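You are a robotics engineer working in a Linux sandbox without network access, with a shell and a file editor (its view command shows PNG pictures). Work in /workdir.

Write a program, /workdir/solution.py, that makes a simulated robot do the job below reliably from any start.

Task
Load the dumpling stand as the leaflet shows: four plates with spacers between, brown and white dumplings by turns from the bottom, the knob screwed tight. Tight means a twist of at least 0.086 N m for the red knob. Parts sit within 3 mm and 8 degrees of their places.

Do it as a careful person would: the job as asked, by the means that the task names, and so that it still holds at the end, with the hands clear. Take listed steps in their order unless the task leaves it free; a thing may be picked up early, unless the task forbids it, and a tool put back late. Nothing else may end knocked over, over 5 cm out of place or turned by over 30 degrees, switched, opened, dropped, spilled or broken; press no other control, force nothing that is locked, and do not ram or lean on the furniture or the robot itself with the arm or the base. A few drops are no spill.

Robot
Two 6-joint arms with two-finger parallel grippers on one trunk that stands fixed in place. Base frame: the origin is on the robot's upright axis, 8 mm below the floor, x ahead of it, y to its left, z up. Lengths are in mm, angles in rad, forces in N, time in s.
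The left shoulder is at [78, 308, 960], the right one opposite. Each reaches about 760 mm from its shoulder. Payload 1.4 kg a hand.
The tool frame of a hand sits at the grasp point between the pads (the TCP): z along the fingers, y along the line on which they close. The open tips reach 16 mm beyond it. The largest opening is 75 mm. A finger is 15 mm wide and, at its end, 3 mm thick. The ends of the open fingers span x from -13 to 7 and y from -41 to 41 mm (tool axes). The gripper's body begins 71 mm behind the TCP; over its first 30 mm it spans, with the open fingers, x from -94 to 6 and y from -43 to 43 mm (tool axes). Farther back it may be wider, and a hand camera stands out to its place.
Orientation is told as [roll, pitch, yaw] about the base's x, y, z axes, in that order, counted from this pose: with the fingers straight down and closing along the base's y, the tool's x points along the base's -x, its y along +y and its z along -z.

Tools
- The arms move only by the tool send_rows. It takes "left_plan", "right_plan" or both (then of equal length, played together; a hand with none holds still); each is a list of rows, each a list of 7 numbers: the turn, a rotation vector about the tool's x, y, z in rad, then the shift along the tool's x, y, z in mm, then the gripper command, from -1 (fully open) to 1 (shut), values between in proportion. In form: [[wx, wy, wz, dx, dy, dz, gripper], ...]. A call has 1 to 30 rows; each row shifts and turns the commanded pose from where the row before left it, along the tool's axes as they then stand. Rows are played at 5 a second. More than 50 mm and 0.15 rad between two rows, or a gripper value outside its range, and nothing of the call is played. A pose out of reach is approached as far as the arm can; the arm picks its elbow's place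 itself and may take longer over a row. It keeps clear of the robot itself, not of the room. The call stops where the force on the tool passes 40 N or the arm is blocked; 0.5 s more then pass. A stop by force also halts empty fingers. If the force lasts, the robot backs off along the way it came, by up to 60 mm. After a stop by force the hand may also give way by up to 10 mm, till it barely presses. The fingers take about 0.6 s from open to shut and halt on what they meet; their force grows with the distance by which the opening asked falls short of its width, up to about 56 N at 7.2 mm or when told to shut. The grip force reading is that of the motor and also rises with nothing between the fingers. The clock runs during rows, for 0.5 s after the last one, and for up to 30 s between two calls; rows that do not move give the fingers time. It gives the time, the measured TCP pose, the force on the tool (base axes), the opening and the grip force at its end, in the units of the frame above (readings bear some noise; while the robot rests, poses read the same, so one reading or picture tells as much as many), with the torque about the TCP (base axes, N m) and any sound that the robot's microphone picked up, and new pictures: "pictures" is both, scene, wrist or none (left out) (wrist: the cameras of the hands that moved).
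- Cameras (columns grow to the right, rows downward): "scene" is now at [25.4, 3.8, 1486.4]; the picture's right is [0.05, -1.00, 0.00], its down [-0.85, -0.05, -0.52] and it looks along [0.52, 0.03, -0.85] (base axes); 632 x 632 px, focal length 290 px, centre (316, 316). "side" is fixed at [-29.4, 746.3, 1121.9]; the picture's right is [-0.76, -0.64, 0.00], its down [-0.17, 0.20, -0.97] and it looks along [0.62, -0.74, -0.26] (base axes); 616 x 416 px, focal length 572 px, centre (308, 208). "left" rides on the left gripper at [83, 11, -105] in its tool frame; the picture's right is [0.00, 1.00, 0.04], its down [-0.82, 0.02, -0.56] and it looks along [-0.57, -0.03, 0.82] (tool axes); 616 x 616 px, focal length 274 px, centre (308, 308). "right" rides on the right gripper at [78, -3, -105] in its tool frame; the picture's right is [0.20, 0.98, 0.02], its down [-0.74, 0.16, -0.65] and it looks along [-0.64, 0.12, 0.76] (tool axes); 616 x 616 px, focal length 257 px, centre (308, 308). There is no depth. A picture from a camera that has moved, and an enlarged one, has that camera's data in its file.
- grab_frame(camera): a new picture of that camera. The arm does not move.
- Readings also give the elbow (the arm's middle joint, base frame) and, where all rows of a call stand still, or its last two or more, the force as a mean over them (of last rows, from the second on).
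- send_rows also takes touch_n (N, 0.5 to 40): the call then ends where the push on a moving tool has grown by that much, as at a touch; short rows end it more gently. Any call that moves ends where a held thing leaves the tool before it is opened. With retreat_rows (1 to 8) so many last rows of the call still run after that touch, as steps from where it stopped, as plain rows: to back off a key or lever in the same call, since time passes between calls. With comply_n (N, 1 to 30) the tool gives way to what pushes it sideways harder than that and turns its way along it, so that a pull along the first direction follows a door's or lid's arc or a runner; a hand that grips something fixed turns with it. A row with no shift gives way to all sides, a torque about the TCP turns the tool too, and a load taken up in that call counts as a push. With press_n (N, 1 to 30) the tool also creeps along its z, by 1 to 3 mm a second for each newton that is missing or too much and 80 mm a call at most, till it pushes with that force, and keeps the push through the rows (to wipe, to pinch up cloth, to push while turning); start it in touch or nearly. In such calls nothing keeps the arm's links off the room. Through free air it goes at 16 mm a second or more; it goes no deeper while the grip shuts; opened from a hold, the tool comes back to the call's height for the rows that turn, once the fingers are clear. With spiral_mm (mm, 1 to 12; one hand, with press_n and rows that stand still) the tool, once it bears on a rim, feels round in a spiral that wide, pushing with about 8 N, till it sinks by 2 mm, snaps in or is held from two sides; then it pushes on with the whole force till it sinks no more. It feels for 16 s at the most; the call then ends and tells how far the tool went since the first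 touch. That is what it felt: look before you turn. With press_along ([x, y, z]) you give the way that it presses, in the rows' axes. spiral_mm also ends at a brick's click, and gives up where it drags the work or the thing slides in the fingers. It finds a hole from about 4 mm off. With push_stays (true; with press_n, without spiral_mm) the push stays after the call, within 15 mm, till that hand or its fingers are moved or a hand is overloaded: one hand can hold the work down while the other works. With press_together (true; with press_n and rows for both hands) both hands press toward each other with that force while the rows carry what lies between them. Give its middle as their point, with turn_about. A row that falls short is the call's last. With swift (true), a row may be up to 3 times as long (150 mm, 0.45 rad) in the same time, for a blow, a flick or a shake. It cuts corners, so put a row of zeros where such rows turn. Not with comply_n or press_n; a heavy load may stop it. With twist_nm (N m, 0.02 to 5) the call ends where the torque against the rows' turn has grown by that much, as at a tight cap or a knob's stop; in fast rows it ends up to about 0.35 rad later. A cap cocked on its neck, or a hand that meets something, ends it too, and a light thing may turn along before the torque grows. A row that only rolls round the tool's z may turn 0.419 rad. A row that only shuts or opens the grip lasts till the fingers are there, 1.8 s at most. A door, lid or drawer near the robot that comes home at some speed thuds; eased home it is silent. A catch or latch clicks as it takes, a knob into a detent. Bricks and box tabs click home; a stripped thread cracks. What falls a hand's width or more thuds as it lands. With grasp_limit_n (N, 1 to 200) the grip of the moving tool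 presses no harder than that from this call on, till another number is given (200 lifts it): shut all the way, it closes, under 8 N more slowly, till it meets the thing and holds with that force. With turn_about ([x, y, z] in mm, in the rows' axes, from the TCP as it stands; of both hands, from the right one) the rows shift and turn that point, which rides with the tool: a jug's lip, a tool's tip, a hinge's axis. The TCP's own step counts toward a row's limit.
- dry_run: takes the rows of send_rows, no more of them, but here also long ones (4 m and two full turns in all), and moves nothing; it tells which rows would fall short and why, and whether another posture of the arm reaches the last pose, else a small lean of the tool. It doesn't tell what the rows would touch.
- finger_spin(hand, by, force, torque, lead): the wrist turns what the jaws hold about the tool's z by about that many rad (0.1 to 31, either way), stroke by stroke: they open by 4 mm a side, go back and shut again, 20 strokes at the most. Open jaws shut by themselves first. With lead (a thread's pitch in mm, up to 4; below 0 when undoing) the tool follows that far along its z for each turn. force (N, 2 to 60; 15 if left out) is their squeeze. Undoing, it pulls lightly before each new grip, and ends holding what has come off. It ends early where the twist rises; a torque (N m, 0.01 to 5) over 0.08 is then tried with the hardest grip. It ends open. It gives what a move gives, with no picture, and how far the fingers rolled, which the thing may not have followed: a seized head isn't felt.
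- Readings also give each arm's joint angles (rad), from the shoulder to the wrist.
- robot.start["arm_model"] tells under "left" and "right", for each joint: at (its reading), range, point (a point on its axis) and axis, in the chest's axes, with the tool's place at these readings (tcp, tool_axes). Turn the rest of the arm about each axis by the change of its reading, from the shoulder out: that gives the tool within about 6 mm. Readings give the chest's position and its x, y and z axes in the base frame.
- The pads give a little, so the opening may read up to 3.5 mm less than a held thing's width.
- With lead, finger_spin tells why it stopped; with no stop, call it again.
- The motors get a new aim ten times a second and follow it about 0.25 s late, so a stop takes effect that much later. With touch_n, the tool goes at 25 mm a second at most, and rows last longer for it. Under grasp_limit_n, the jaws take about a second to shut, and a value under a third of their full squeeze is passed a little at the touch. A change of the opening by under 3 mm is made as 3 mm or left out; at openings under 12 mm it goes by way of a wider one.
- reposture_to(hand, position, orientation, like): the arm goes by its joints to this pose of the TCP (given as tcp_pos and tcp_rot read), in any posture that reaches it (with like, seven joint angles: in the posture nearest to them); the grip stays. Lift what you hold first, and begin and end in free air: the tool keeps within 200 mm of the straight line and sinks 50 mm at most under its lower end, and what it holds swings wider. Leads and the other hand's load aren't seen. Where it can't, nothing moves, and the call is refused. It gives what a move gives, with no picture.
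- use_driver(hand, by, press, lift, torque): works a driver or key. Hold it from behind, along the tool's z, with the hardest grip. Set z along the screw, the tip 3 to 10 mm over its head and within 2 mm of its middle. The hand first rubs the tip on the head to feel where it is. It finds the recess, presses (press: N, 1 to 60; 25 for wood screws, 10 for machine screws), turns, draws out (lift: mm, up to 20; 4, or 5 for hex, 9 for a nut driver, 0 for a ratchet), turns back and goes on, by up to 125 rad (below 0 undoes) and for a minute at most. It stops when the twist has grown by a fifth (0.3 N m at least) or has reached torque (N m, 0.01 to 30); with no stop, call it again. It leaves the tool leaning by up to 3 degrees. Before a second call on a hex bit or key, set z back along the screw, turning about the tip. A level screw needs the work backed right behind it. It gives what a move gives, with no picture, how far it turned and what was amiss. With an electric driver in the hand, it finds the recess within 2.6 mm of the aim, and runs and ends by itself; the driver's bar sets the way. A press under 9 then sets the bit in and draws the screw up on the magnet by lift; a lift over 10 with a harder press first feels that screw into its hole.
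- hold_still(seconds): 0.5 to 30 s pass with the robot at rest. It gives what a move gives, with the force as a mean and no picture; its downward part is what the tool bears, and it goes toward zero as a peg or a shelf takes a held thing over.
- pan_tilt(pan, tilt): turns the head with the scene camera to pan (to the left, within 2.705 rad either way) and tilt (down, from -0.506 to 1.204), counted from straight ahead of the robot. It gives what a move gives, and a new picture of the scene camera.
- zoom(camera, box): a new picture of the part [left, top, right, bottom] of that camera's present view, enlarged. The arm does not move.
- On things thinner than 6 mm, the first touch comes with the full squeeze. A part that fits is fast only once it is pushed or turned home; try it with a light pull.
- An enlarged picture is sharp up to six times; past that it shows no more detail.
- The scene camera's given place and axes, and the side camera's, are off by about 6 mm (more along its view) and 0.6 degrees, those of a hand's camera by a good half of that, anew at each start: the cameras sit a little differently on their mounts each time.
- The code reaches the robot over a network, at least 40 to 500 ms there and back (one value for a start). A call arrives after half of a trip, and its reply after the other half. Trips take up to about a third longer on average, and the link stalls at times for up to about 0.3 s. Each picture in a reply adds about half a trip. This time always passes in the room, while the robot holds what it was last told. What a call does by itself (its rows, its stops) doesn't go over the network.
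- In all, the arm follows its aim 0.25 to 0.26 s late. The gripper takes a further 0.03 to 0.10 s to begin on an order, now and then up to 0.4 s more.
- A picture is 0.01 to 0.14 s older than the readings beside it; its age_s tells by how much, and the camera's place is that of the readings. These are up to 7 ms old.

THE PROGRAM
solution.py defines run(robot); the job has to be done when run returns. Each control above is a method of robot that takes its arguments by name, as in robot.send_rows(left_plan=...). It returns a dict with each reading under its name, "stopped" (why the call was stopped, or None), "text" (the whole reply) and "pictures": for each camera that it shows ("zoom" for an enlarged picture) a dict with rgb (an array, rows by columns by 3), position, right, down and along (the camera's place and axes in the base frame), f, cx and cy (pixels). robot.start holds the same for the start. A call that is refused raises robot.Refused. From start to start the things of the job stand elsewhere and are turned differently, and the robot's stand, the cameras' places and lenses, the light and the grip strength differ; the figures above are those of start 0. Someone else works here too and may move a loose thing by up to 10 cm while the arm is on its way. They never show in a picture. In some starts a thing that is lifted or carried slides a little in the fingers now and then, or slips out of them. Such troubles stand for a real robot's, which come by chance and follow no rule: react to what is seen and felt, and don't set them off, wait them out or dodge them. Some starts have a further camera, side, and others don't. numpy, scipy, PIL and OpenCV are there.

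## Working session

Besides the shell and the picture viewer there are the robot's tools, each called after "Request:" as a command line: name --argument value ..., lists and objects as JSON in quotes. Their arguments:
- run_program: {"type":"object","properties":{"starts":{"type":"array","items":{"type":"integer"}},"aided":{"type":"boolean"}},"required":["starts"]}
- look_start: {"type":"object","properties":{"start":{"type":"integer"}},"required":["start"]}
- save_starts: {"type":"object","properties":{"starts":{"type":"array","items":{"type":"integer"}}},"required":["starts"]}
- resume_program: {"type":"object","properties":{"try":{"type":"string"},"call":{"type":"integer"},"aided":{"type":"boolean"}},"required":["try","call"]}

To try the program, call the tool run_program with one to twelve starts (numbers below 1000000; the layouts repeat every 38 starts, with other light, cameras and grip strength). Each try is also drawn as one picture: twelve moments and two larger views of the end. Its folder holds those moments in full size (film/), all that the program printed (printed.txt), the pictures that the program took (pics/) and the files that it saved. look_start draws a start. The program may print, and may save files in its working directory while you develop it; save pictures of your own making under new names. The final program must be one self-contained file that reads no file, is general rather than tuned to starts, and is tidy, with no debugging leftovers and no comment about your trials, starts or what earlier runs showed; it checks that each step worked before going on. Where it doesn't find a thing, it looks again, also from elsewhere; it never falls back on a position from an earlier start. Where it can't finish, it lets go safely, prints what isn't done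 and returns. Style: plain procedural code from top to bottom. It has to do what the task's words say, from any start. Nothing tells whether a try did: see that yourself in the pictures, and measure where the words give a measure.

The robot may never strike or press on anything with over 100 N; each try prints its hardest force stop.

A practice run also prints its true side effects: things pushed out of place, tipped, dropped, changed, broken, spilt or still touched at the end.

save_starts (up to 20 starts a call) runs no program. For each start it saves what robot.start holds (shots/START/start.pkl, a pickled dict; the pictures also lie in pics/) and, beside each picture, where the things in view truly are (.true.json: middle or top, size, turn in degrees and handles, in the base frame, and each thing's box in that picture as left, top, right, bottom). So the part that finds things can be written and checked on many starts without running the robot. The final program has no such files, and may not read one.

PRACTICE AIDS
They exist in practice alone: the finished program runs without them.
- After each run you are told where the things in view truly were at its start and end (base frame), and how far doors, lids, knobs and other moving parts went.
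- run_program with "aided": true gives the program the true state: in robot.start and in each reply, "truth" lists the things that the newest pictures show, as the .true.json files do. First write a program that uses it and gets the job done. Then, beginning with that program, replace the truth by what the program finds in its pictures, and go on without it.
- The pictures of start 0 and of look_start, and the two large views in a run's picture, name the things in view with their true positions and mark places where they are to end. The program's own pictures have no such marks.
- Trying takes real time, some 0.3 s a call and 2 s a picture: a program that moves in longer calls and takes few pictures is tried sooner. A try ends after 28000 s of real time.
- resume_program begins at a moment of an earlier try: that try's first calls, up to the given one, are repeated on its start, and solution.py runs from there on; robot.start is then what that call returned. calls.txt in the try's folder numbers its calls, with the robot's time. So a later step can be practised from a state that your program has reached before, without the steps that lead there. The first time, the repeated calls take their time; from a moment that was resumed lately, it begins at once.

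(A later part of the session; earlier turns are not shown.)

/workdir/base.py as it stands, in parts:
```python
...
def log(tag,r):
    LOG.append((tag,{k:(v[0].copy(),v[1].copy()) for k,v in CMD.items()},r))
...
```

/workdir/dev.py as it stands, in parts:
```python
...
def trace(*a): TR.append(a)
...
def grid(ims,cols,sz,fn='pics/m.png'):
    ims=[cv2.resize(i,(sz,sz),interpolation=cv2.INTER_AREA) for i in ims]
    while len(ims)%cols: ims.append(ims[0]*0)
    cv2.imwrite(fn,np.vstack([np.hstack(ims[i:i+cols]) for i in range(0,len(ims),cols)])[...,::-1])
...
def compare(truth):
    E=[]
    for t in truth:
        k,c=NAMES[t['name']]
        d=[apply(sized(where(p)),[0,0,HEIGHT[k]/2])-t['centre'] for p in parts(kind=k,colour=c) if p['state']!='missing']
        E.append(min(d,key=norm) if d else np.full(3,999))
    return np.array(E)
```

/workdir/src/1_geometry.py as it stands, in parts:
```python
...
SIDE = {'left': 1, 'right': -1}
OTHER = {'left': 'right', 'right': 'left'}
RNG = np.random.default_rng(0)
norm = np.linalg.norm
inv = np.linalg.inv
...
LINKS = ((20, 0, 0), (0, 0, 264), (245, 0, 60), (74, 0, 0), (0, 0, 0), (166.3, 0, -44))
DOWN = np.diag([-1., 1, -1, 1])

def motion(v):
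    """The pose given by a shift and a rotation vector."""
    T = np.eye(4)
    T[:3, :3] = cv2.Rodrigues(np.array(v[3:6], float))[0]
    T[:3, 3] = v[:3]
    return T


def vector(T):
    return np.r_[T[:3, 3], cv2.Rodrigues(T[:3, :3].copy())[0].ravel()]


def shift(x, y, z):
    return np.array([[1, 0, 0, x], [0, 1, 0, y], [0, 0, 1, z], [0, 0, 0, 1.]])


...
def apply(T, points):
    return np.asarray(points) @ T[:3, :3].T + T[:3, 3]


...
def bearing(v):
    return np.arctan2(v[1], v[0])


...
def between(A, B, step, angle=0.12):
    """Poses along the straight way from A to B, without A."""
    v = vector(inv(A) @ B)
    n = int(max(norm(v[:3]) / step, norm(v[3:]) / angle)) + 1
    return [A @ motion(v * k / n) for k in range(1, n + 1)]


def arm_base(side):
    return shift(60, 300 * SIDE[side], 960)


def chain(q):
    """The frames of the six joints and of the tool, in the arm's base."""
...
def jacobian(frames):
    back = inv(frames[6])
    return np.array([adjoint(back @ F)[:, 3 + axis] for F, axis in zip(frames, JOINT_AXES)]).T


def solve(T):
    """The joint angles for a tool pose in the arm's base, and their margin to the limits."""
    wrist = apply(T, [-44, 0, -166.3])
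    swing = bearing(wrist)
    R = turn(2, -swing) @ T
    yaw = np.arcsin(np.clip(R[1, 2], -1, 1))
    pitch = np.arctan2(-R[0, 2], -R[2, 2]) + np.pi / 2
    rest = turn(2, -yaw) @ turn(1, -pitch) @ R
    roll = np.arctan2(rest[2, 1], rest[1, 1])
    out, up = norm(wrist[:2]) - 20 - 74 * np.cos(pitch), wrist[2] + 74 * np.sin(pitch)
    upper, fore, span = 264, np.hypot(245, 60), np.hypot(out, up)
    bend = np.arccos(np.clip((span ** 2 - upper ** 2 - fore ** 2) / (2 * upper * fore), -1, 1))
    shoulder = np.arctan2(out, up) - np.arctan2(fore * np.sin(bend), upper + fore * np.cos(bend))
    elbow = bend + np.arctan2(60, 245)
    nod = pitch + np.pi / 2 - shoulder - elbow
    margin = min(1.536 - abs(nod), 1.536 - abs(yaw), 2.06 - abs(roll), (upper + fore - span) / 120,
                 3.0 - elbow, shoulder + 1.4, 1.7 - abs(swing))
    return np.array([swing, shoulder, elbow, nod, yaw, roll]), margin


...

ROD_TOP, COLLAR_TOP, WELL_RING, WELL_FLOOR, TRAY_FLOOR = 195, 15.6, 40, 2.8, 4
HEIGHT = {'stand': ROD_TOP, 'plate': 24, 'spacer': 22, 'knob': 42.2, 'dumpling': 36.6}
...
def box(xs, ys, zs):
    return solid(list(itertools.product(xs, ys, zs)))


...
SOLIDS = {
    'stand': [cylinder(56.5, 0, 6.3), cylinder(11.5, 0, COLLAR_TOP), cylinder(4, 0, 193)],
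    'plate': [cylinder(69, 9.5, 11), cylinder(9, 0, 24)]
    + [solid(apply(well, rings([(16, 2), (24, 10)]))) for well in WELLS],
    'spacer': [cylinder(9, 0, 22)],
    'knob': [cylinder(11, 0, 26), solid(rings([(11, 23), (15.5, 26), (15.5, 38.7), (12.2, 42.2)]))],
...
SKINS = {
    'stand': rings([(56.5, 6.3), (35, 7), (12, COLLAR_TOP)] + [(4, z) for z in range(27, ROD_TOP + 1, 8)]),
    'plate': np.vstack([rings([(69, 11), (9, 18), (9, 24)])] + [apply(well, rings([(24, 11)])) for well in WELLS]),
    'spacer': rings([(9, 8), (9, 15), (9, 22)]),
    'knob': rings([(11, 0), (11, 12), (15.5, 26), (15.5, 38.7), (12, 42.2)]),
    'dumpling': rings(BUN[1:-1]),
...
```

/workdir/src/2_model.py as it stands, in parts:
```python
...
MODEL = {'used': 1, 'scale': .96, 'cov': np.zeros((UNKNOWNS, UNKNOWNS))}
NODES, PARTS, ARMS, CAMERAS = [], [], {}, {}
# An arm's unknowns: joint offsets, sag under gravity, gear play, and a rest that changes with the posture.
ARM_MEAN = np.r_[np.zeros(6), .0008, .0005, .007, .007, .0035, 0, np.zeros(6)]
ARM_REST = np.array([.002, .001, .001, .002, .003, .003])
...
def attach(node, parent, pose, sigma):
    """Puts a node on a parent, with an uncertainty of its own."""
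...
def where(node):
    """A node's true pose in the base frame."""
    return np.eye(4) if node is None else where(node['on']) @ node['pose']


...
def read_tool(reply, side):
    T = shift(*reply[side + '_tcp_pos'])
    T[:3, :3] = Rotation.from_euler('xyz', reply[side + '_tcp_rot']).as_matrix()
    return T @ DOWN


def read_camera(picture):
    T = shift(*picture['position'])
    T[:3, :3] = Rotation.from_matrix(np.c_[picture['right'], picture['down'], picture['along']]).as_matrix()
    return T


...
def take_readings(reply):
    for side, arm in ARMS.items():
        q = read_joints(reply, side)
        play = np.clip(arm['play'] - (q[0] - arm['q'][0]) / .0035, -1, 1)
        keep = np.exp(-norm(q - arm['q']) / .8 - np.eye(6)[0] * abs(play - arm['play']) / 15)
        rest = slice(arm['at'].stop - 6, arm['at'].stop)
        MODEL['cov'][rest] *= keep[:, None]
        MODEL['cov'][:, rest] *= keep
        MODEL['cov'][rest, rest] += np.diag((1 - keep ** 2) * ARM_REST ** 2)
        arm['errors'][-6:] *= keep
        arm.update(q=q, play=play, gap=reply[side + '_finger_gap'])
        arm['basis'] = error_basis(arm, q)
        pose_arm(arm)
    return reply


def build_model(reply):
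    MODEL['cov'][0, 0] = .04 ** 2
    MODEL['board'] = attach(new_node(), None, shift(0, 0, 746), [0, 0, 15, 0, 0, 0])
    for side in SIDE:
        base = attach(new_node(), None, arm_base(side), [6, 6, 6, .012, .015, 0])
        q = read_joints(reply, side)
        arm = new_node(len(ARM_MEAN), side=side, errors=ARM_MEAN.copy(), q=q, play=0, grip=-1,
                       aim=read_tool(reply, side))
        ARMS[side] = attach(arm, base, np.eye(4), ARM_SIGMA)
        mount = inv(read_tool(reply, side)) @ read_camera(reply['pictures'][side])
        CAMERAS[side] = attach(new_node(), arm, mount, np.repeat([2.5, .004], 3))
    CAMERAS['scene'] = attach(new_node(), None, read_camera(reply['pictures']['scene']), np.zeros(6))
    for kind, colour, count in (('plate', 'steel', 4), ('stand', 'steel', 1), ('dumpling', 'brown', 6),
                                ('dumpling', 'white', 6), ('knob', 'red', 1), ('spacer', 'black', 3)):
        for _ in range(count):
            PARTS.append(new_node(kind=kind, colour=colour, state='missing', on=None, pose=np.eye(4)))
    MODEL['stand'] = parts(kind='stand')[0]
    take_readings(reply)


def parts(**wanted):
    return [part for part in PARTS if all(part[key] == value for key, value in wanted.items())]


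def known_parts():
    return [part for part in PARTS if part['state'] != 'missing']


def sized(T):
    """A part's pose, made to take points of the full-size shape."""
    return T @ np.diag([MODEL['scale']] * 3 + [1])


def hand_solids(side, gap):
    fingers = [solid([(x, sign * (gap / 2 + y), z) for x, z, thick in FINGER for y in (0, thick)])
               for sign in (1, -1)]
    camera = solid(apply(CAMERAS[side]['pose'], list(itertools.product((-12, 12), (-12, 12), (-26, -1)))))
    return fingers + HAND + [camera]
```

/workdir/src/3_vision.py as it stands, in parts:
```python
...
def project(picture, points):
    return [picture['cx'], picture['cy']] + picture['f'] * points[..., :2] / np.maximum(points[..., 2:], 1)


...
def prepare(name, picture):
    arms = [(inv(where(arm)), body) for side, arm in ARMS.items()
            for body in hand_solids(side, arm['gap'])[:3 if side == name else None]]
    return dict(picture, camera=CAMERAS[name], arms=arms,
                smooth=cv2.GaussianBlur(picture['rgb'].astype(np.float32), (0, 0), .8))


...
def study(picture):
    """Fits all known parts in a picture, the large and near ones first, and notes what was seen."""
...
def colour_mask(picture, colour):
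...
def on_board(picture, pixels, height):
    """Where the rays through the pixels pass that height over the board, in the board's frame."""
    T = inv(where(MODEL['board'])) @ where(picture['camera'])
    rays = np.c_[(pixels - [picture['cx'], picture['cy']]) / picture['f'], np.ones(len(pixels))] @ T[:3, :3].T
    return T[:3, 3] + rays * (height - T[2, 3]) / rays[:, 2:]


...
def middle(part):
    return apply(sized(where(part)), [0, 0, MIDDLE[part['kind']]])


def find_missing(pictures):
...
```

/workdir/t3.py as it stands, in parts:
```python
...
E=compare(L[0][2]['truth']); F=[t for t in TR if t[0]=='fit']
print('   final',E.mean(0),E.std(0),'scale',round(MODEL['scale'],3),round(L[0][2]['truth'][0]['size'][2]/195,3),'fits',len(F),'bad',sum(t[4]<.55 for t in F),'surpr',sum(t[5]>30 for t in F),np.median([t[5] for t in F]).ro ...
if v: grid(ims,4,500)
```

View /workdir/pics/m.png

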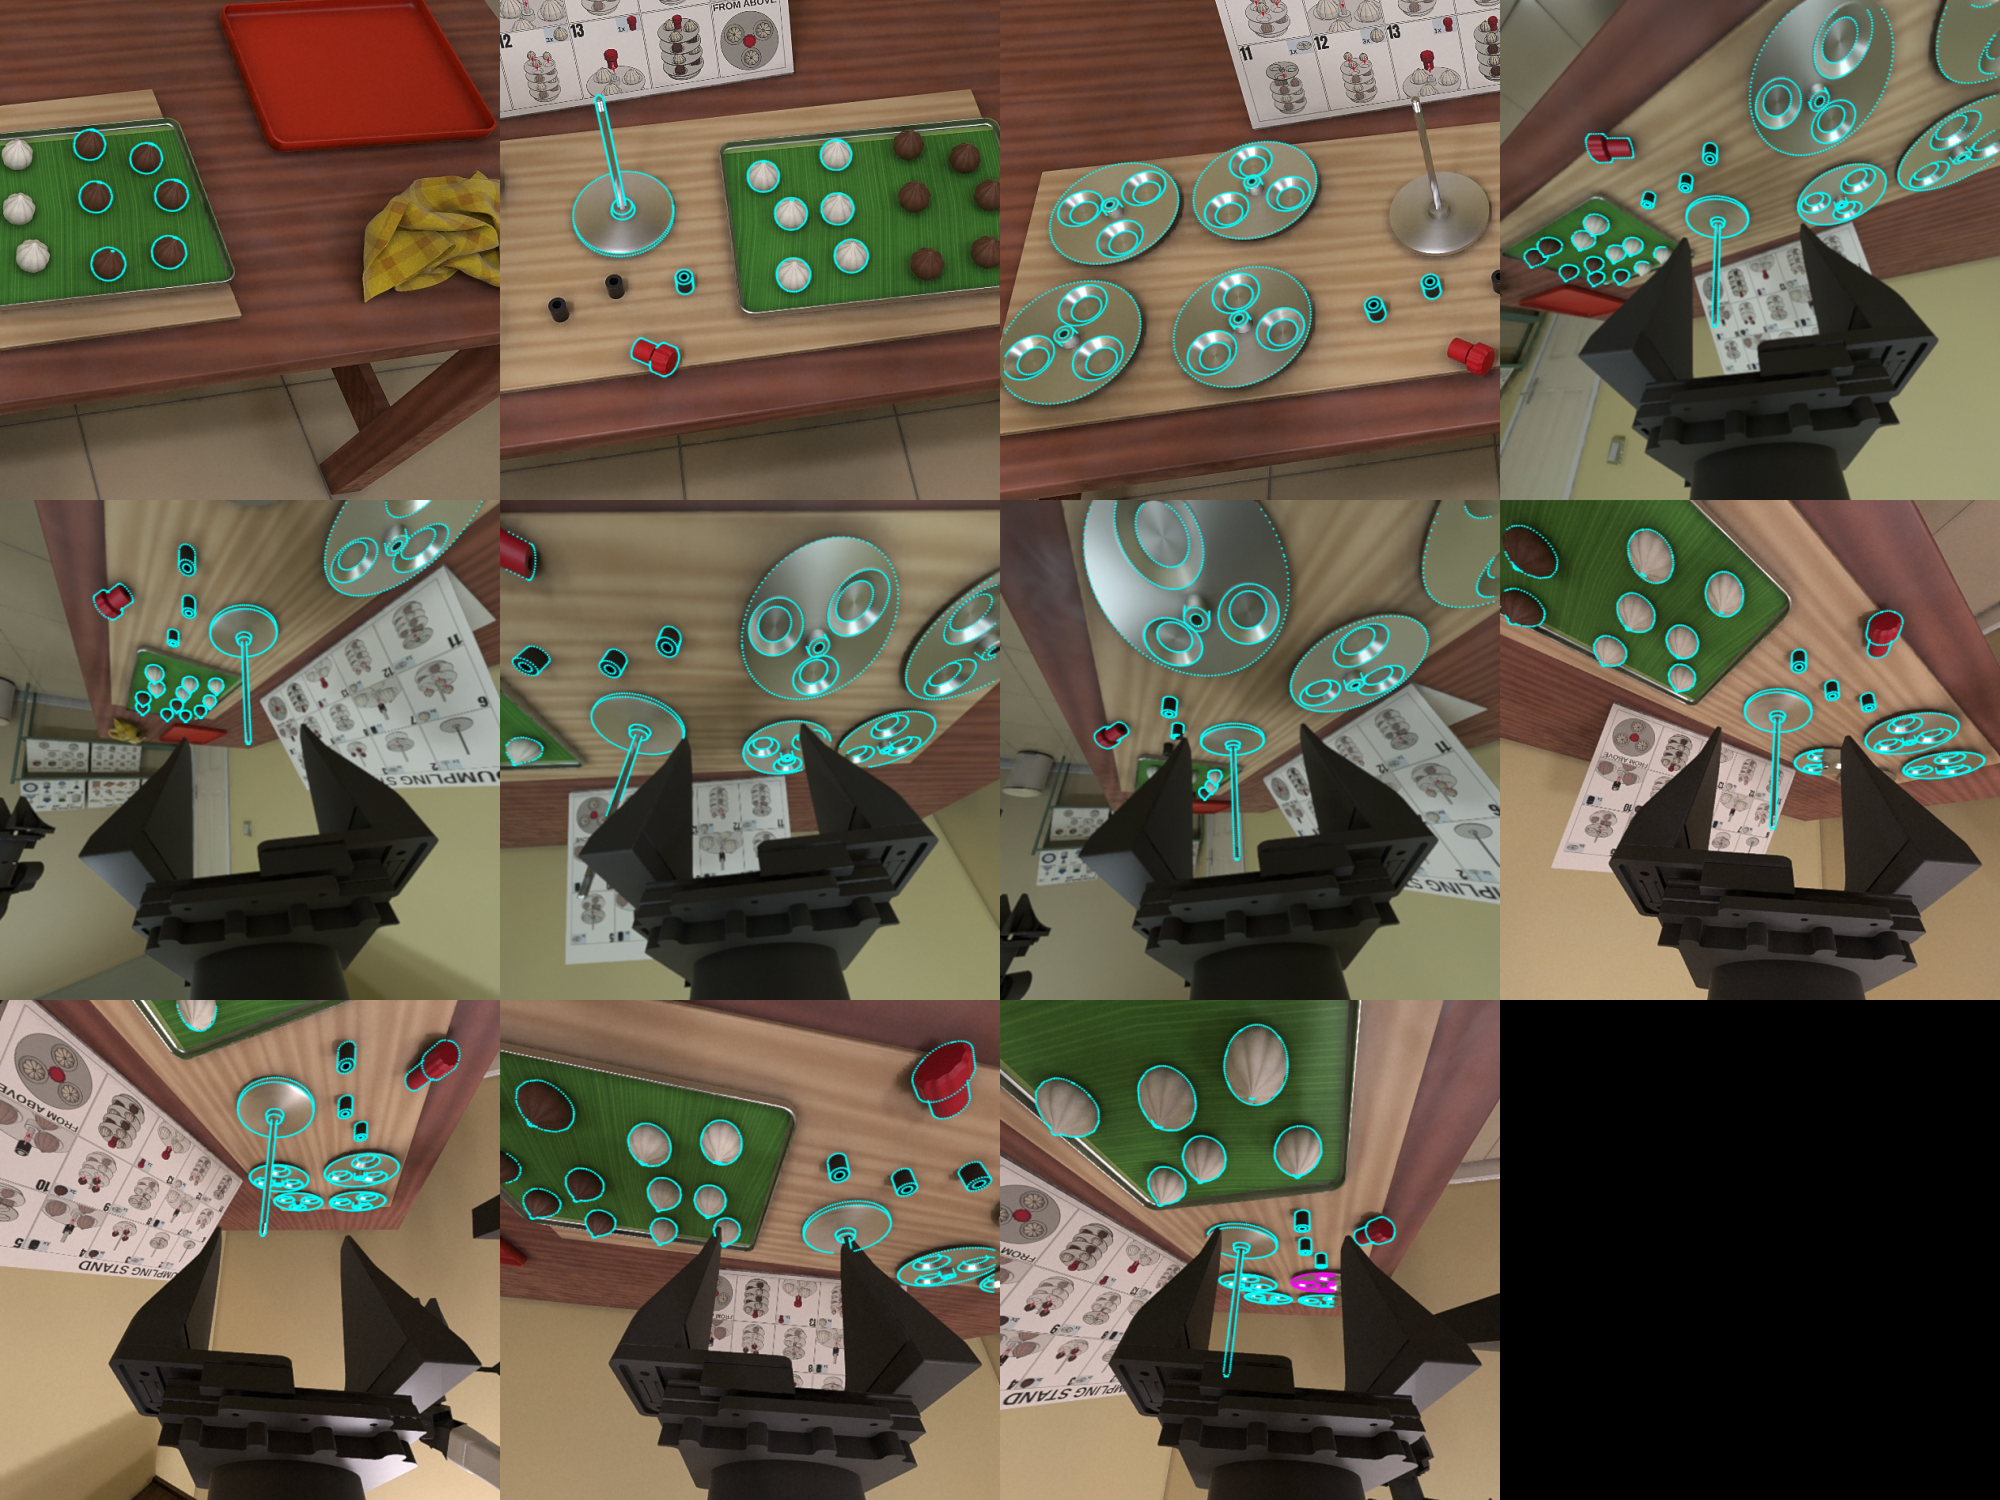

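```bash
cd /workdir && cat >> dev.py <<'E'
def aligned(truth):
    E=compare(truth); P=np.array([t['centre'] for t in truth]); P=P-P.mean(0); E=E-E.mean(0)
    w=np.cross([0,0,1],P); E=E-w*(E*w).sum()/(w*w).sum(); k=(E*P).sum()/(P*P).sum()
    return E-k*P,k
E
sed -i "s/print('   final',E.mean(0),E.std(0)/print('   final',E.mean(0),aligned(L[0][2]['truth'])[0].std(0),round(aligned(L[0][2]['truth'])[1],3)/" t3.py; export OMP_NUM_THREADS=1 OPENBLAS_NUM_THREADS=1; echo 0 1 2 3 5 6 7 10 11 13 16 19 | xargs -n1 -P2 python3 t3.py
```

```text
0 missing [] err 2.0 lean [] {'pls': 0.34, 'sts': 0.4, 'dub': 0.35, 'duw': 0.71, 'knr': 0.49, 'spb': 0.54} rej 0 8.9
   final [ 0.41 -0.26 -5.85] [0.41 0.31 0.48] 0.001 scale 0.967 0.969 fits 138 bad 2 surpr 0 1.0
1 missing [] err 9.9 lean [] {'pls': 0.33, 'sts': 0.41, 'dub': 0.37, 'duw': 0.65, 'knr': 0.49, 'spb': 0.55} rej 0 9.7
   final [ 3.6   9.27 -7.96] [0.58 0.4  0.63] 0.015 scale 1.007 0.995 fits 130 bad 5 surpr 0 1.4
2 missing [] err 1.6 lean [] {'pls': 0.34, 'sts': 0.37, 'dub': 0.4, 'duw': 0.68, 'knr': 0.51, 'spb': 0.54} rej 0 8.1
   final [ 4.21 -9.72  2.24] [0.46 0.69 0.7 ] 0.001 scale 0.967 0.974 fits 150 bad 2 surpr 0 1.0
3 missing [] err 6.9 lean [] {'pls': 0.34, 'sts': 0.49, 'dub': 0.5, 'duw': 0.35, 'knr': 0.51, 'spb': 0.54} rej 0 10.5
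   final [ 9.41 -2.53 -6.76] [0.48 0.29 0.43] 0.014 scale 0.977 0.969 fits 139 bad 3 surpr 0 1.0
5 missing [] err 7.5 lean [('red', 80)] {'pls': 0.33, 'sts': 0.43, 'dub': 0.42, 'duw': 0.69, 'knr': 0.53, 'spb': 0.54} rej 0 9.3
   final [-2.09  6.29 -3.69] [0.6  0.28 0.69] 0.015 scale 0.94 0.933 fits 139 bad 1 surpr 0 1.1
6 missing [] err 6.2 lean [] {'pls': 0.38, 'sts': 0.42, 'dub': 0.41, 'duw': 0.62, 'knr': 0.5, 'spb': 0.56} rej 0 8.2
   final [-2.06  5.97  0.27] [0.38 0.57 0.68] 0.009 scale 0.941 0.938 fits 148 bad 4 surpr 0 1.2
7 missing [] err 5.8 lean [] {'pls': 0.32, 'sts': 0.39, 'dub': 0.34, 'duw': 0.68, 'knr': 0.52, 'spb': 0.55} rej 0 10.0
   final [3.27 0.52 3.02] [0.2  0.33 0.28] -0.013 scale 0.935 0.954 fits 144 bad 1 surpr 0 0.9
10 missing [] err 1.5 lean [] {'pls': 0.38, 'sts': 0.43, 'dub': 0.48, 'duw': 0.65, 'knr': 0.53, 'spb': 0.56} rej 0 9.6
   final [-2.15  1.51 -0.05] [0.49 0.39 0.64] -0.0 scale 0.918 0.923 fits 155 bad 0 surpr 0 1.0
11 missing [] err 3.8 lean [] {'pls': 0.34, 'sts': 0.42, 'dub': 0.35, 'duw': 0.67, 'knr': 0.53, 'spb': 0.57} rej 0 8.9
   final [ 0.57 -5.38  1.54] [0.4  0.52 0.75] -0.005 scale 0.941 0.954 fits 140 bad 1 surpr 0 1.2
13 missing [] err 3.0 lean [('red', 80)] {'pls': 0.35, 'sts': 0.41, 'dub': 0.4, 'duw': 0.68, 'knr': 0.47, 'spb': 0.55} rej 0 9.9
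   final [ 13.78  -7.29 -10.52] [0.39 0.43 0.89] 0.008 scale 0.976 0.974 fits 149 bad 6 surpr 0 1.1
16 missing [] err 2.3 lean [] {'pls': 0.38, 'sts': 0.43, 'dub': 0.43, 'duw': 0.72, 'knr': 0.53, 'spb': 0.56} rej 0 9.5
   final [ 3.25 -1.44  0.38] [0.41 0.39 0.63] -0.005 scale 0.974 0.985 fits 155 bad 6 surpr 0 1.0
19 missing [] err 9.5 lean [('red', 80)] {'pls': 0.32, 'sts': 0.38, 'dub': 0.43, 'duw': 0.67, 'knr': 0.56, 'spb': 0.54} rej 0 9.1
   final [-6.29 -1.22  7.43] [0.42 0.28 0.45] -0.019 scale 0.911 0.933 fits 141 bad 0 surpr 0 0.9
```

```bash
cd /workdir && cat > src/4_motion.py <<'E'


# ---------------------------------------------------------------- moving

BENCH_EDGE, BENCH_TOP = 210, 897
BENCH = np.array([(BENCH_EDGE, y, BENCH_TOP) for y in range(-600, 601, 15)])
WRIST = box((-30, 104), (-36, 36), (-30, 75))
FOREARM = box((0, 245), (-36, 36), (25, 95))
FRICTION = np.array([.003, .011, .011, .009, .005, .005])
JERK = np.array([.0013, .0022, .0025, .0025, .002, .0015])


def joints_for(side, T):
    """The true joint angles for a true tool pose, and the margin that the motors have to their limits."""
    arm = ARMS[side]
    q, span = solve(inv(where(arm['on'])) @ T)
    motor = q - arm['basis'] @ arm['errors']
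    return q, min(span, (JOINT_LIMITS - abs(motor)).min())


def radial(side, point):
    return bearing(point[:2] - arm_base(side)[:2, 3])


def held(side):
    return [part for part in known_parts() if part['on'] is ARMS[side]]


def surroundings(side, gap, load=(), ignore=()):
    """What a hand and its load, as (part, pose in the hand), have to keep clear of."""
    other = ARMS[OTHER[side]]
    skip = list(ignore) + [part for part, _ in load]
    points = [BENCH, apply(where(MODEL['board']), MODEL['tray'])]
    points += [apply(sized(where(part)), SKINS[part['kind']]) for part in known_parts()
               if not any(part is one for one in skip)]
    links = [(6, body) for body in hand_solids(OTHER[side], other['gap'])] + [(3, WRIST), (2, FOREARM)]
    for joint, body in links:
        mesh = [a + t * (b - a) for a, b in itertools.combinations(body['corners'], 2) for t in (0, .33, .67, 1)]
        points.append(apply(where(other['on']) @ other['frames'][joint], np.unique(mesh, axis=0)))
    bodies = [(6, np.eye(4), body) for body in hand_solids(side, gap)]
    bodies += [(3, np.eye(4), WRIST), (2, np.eye(4), FOREARM)]
    bodies += [(6, sized(pose), body) for part, pose in load for body in SOLIDS[part['kind']]]
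    return {'side': side, 'points': np.vstack(points), 'bodies': bodies, 'floor': where(MODEL['board'])[2, 3]}


def clearance(around, T, enough=30):
    """The free room round the arm at a tool pose; below zero in a collision or out of reach."""
    q, margin = joints_for(around['side'], T)
    if margin < .03:
        return -99
    frames, base, room = chain(q), where(ARMS[around['side']]['on']), enough
    for joint, pose, body in around['bodies']:
        F = base @ frames[joint] @ pose
        corners = apply(F, body['corners'])
        room = min(room, corners[:, 2].min() - around['floor'],
                   np.maximum(corners[:, 0] - BENCH_EDGE, corners[:, 2] - BENCH_TOP).min())
        near = ((around['points'] - apply(F, body['centre'])) ** 2).sum(1) < (body['reach'] + enough) ** 2
        if near.any():
            planes = body['planes'] @ inv(F)
            room = min(room, (around['points'][near] @ planes[:, :3].T + planes[:, 3]).max(1).min())
    return room


def route(around, start, goal):
    """A free way between two tool poses: straight if it can be, else over points above and nearer."""
    ends = [(T, clearance(around, T)) for T in (start, goal)]
    for attempt in range(400):
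        stops = [start, goal]
        for share in ([], [.5], [.15, .85])[(attempt > 0) + (attempt > 15 and attempt % 2)]:
            wide = min(1, .25 + attempt / 50)
            via = start @ motion(vector(inv(start) @ goal) * np.clip(share + RNG.normal(0, .25), 0, 1))
            away = wide * RNG.uniform([-150, -100, -20], [30, 100, 260])
            stops.insert(-1, shift(*away) @ via @ motion(np.r_[0, 0, 0, RNG.normal(0, .25 * wide ** 2, 3)]))
        path = [T for A, B in zip(stops, stops[1:]) for T in between(A, B, 10, .05)]
        margin = 25 - attempt / 25
        if all(clearance(around, path[i]) >= min([margin] + [max(room, -5) - 1 + .15 * norm((path[i] - T)[:3, 3])
                                                             for T, room in ends])
               for i in RNG.permutation(len(path))):
            return path
    raise RuntimeError(f"the {around['side']} arm finds no free way")


def send(robot, side, aims, **options):
    """Plays a list of motor aims, one a row."""
    arm = ARMS[side]
    rows = []
    for q in aims:
        for T in between(arm['aim'], arm_base(side) @ chain(q)[6], 48, .145):
            v = vector(inv(arm['aim']) @ T)
            rows.append([float(x) for x in (*v[3:], *v[:3], arm['grip'])])
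            arm['aim'] = T
    arm['aim'] = arm_base(side) @ chain(aims[-1])[6]
    for first in range(0, len(rows), 30):
        reply = take_readings(robot.send_rows(**{side + '_plan': rows[first:first + 30]}, **options))
        if reply['stopped']:
            arm['aim'] = read_tool(reply, side)
            raise RuntimeError(f"the {side} arm was stopped: {reply['stopped']}")
    return reply


def drive(robot, side, targets):
    """Moves through true joint angles, aiming ahead by each joint's friction, which it learns."""
    arm = ARMS[side]
    offset = arm['basis'] @ arm['errors']
    reached, ways, aims = arm['q'] + offset, np.zeros(6), []
    for target in targets:
        moving = abs(target - reached) > 2e-4
        ways = np.where(moving, np.sign(target - reached), ways)
        reached = np.where(moving, target, reached)
        motor = reached - offset + np.eye(6)[0] * abs(ways[0]) * (ways[0] + arm['play']) * GEAR_PLAY
        aims.append(motor + arm['sag'] + ways * arm['friction'])
    reply = send(robot, side, aims + aims[-1:])
    short = (motor - arm['q']) * np.where(ways == 0, 2 * (abs(motor - arm['q']) > .003), 1)
    arm['sag'] = np.clip(arm['sag'] + .55 * short, -.05, .05)
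    arm['friction'] = np.clip(arm['friction'] + .1 * ways * short, .5 * FRICTION, 2 * FRICTION)
    trace('drive', side, len(targets), ways, short, arm['sag'], arm['friction'])
    return reply


def follow(robot, side, path):
    return drive(robot, side, [joints_for(side, T)[0] for T in path])


def glide(robot, side, goal, step=6):
    """A straight, slow move."""
    return follow(robot, side, between(where(ARMS[side]), goal, step, step / 100))


def travel(robot, side, goal):
    """A move through free air that speeds up and slows down gently."""
    arm = ARMS[side]
    if norm(vector(inv(where(arm)) @ goal) / np.repeat([12, .06], 3)) < 1:
        return
    around = surroundings(side, max(arm['gap'], 37.5 * (1 - arm['grip'])), [(p, p['pose']) for p in held(side)])
    path = [where(arm)] + route(around, where(arm), goal)
    joints = np.array([joints_for(side, T)[0] for T in path])
    t = np.linspace(0, 1, min(29, len(path) // 2 + 4))[1:]
    at = (3 * t ** 2 - 2 * t ** 3) * (len(path) - 1)
    drive(robot, side, np.array([np.interp(at, range(len(path)), column) for column in joints.T]).T)


def settle(robot, side, goal, across=.7, height=1., tries=10):
    """Nudges the fewest joints that it takes until the tool is that near the goal."""
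    arm = ARMS[side]
    weight = np.kron(np.eye(2), goal[:3, :3]) / np.array([across, across, height, .02, .02, .04])[:, None]
    for attempt in range(tries):
        miss = weight @ vector(inv(where(arm)) @ goal)
        if norm(miss) < 1.2 + attempt / 10:
            break
        J = weight @ jacobian(arm['frames'])
        options = []
        for use in itertools.product((0, 1), repeat=6):
            step = np.linalg.lstsq(J * use, miss, rcond=None)[0] * use
            options.append((norm(miss - J @ step) ** 2 + norm(J * JERK * use) ** 2, step))
        step = min(options[1:], key=lambda option: option[0])[1]
        drive(robot, side, [arm['q'] + arm['basis'] @ arm['errors'] + step])
    trace('settle', side, attempt, (goal - where(arm))[:3, 3])
    return norm((goal - where(arm))[:3, 3])


def set_fingers(robot, side, gap, force=200):
    arm = ARMS[side]
    arm['grip'] = 1 - gap / 37.5
    send(robot, side, [arm['q'] + arm['sag']] * 2, grasp_limit_n=force)
    return arm['gap']


def look(robot, name, point=None, width=0):
    """Takes a picture, enlarged to that width round a point if one is given, and fits the model to it."""
    whole = MODEL['views'][name]
    if point is None:
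        picture = take_readings(robot.grab_frame(camera=name))['pictures'][name]
    else:
        ray = apply(inv(where(CAMERAS[name])), point)
        size = min(whole['rgb'].shape[:2])
        half = np.clip(whole['f'] * width / 2 / max(ray[2], 1), size / 12, size / 2)
        u, v = np.clip(project(whole, ray), half, size - half)
        reply = robot.zoom(camera=name, box=[int(u - half), int(v - half), int(u + half), int(v + half)])
        picture = take_readings(reply)['pictures']['zoom']
    picture = prepare(name, picture)
    study(picture)
    trace('look', name, picture)
    return picture
E
python3 - <<'E'
import re
f='/workdir/src/1_geometry.py'; s=open(f).read()
s=s.replace('''    margin = min(1.536 - abs(nod), 1.536 - abs(yaw), 2.06 - abs(roll), (upper + fore - span) / 120,
                 3.0 - elbow, shoulder + 1.4, 1.7 - abs(swing))
    return np.array([swing, shoulder, elbow, nod, yaw, roll]), margin''','''    return np.array([swing, shoulder, elbow, nod, yaw, roll]), (upper + fore - span) / 120''')
s=s.replace("and their margin to the limits.","and how far the arm is from full stretch.")
s=s.replace("DOWN = np.diag","JOINT_LIMITS = np.array([1.7, 1.5, 3.05, 1.536, 1.536, 2.06])\nGEAR_PLAY = .0035\nDOWN = np.diag")
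open(f,'w').write(s)
f='/workdir/src/2_model.py'; s=open(f).read()
s=s.replace(".007, .007, .0035,",".007, .007, GEAR_PLAY,").replace("/ .0035,","/ GEAR_PLAY,")
s=s.replace("aim=read_tool(reply, side))","aim=read_tool(reply, side), sag=np.zeros(6), friction=FRICTION)")
s=s.replace("    MODEL['stand'] = parts(kind='stand')[0]\n","    MODEL.update(stand=parts(kind='stand')[0], views=reply['pictures'], tray=np.zeros((0, 3)))\n")
open(f,'w').write(s)
import pickle
L=pickle.load(open('/workdir/runs/008_start5/log.pkl','rb'))
for t,c,r in L[3:5]: print(t,list(r.keys()), r['text'][:300])
E
cat > t4.py <<'E'
from dev import *
ims=[]
for st in (0,6,7,13):
    L=pickle.load(open(f'runs/008_start{st}/log.pkl','rb'))
    ims+=[r['pictures']['right']['rgb'][:330] for t,c,r in L if t=='right'][2:]
cv2.imwrite('pics/m.png',np.vstack([np.hstack(ims[i:i+2]) for i in (0,2,4)])[...,::-1])
E
python3 t4.py
```

```text
scene ['stopped', 'text', 'time_s', 'left_tcp_pos', 'left_tcp_rot', 'left_ft_force', 'left_moment', 'left_finger_gap', 'left_gripper_force', 'left_joint angles', 'left_elbow', 'right_tcp_pos', 'right_tcp_rot', 'right_ft_force', 'right_moment', 'right_finger_gap', 'right_gripper_force', 'right_joint angles', 'right_elbow', 'chest position', 'chest axes', 'head pan, tilt', 'truth', 'pictures'] time_s: 8.1
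left_tcp_pos: [231.0, 470.1, 1009.5]
left_tcp_rot: [0.002, -0.248, 0.698]
left_ft_force: [0.6, 0.4, 0.9]
left_moment: [-0.03, 0.02, 0.01]
left_finger_gap: 74.9
left_gripper_force: 0.1
left_joint angles: [-0.78, -0.173, 0.0, 1.852, 1.215, 1.553, -0.08]
left_elbow: [41.9, 282.0, 1220.2]
ri
zoom ['stopped', 'text', '3.70 times; it has an f, cx and cy of its own', 'truth', 'pictures'] 3.70 times; it has an f, cx and cy of its own
```

View /workdir/pics/m.png

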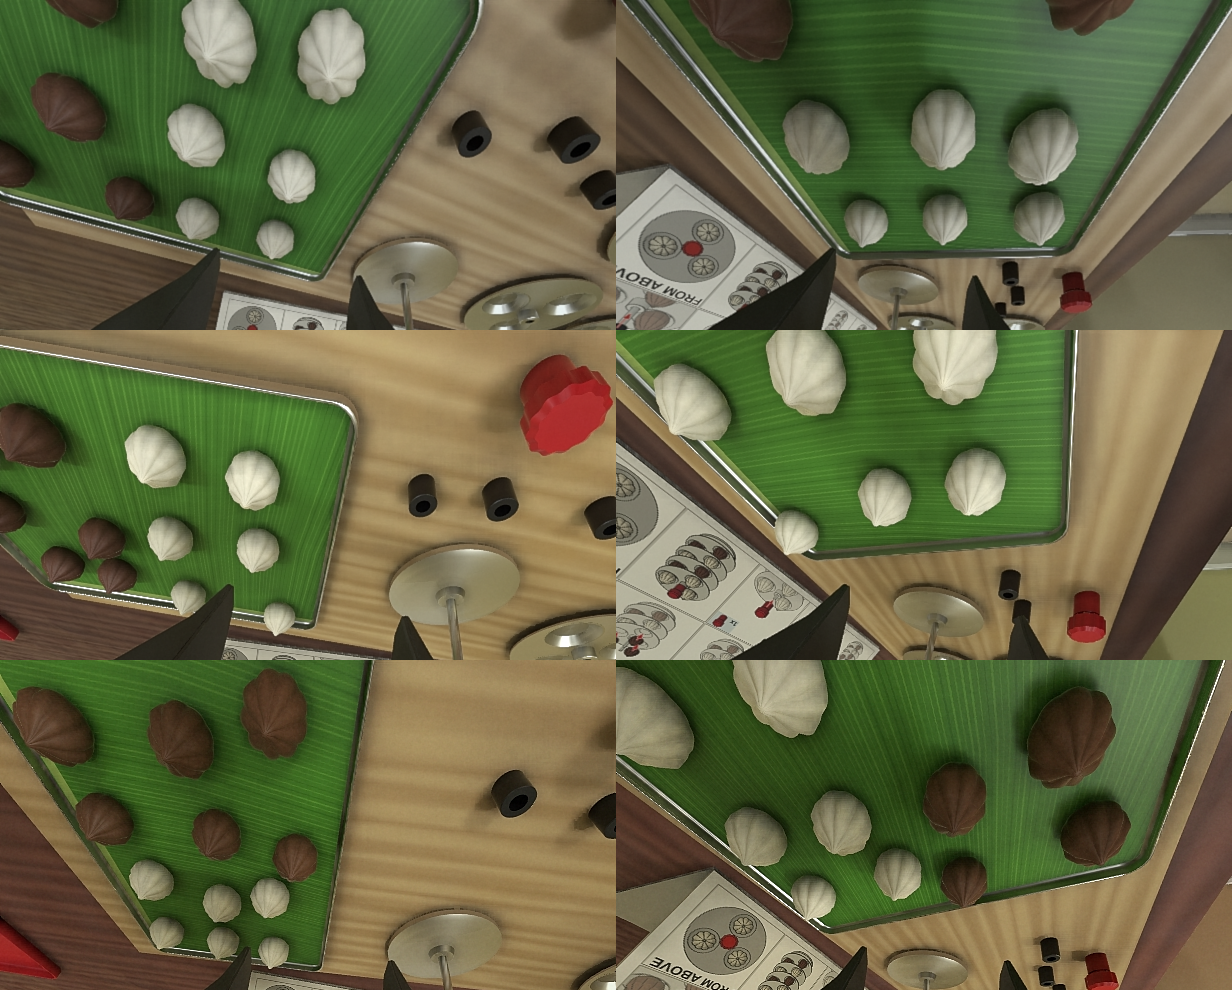

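```bash
cd /workdir && python3 - <<'E'
f='/workdir/src/4_motion.py'; s=open(f).read()
s=s.replace("take_readings(robot.grab_frame(camera=name))['pictures'][name]","robot.grab_frame(camera=name)['pictures'][name]").replace("take_readings(reply)['pictures']['zoom']","reply['pictures']['zoom']")
open(f,'w').write(s)
E
cat >> src/3_vision.py <<'E'


def find_tray(pictures):
    """Points on the rim of the tray, whose green lining lies round the dumplings."""
    green = []
    for picture in pictures:
        mask = cv2.morphologyEx(colour_mask(picture, 'green'), cv2.MORPH_OPEN, np.ones((5, 5)))
        green.append(on_board(picture, np.argwhere(mask)[::5, ::-1], 8)[:, :2])
    green = np.vstack(green)
    dumplings = [middle(part)[:2] for part in parts(kind='dumpling', state='loose')]
    green = green[norm(green - np.median(dumplings, axis=0), axis=1) < 260] if dumplings else []
    if len(green) > 500:
        centre, size, angle = cv2.minAreaRect(green.astype(np.float32))
        corners = cv2.boxPoints((centre, np.add(size, 8), angle))
        rim = np.vstack([np.linspace(a, b, 50) for a, b in zip(corners, np.roll(corners, 1, 0))])
        MODEL['tray'] = np.c_[rim, np.full(len(rim), TRAY_RIM)]
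E
sed -i 's/^ROD_TOP, COLLAR_TOP, WELL_RING, WELL_FLOOR, TRAY_FLOOR = 195, 15.6, 40, 2.8, 4/ROD_TOP, COLLAR_TOP, WELL_RING, WELL_FLOOR, TRAY_FLOOR, TRAY_RIM = 195, 15.6, 40, 2.8, 4, 15/' src/1_geometry.py
cat > t4.py <<'E'
from dev import *
L=pickle.load(open(f'runs/008_start6/log.pkl','rb'))
build_model(L[0][2]); pics=[];ims=[]
for tag,c,r in L[1:]:
    if 'left_tcp_pos' in r: take_readings(r)
    if tag=='scene': attach(CAMERAS['scene'],None,read_camera(r['pictures']['scene']),[5,5,8,.01,.01,.01])
    if tag=='zoom':
        pics.append(prepare('scene',r['pictures']['zoom']))
        if len(pics)==3: find_missing(pics)
    if tag in SIDE:
        p=prepare(tag,r['pictures'][tag]); study(p)
        if tag=='right':
          find_tray(pics)
          for p in [p]+pics[:1]*(len(ims)==3):
            im=p['rgb'].copy()
            for u in project(p,apply(inv(where(p['camera']))@where(MODEL['board']),MODEL['tray'])): cv2.circle(im,tuple(np.clip(u,-99,999).astype(int)),1,(255,0,255),-1)
            ims.append(im)
grid(ims[2:],3,600)
print([round(float(p['pose'][2,3]),1) for p in PARTS])
E
python3 t4.py
```

```text
[0.0, -0.2, 0.1, -0.1, 1.2, 2.9, 3.1, 3.7, 3.4, 2.8, 3.5, 4.1, 5.2, 4.7, 4.6, 5.2, 4.6, -0.0, -0.3, -0.2, -0.3]
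```

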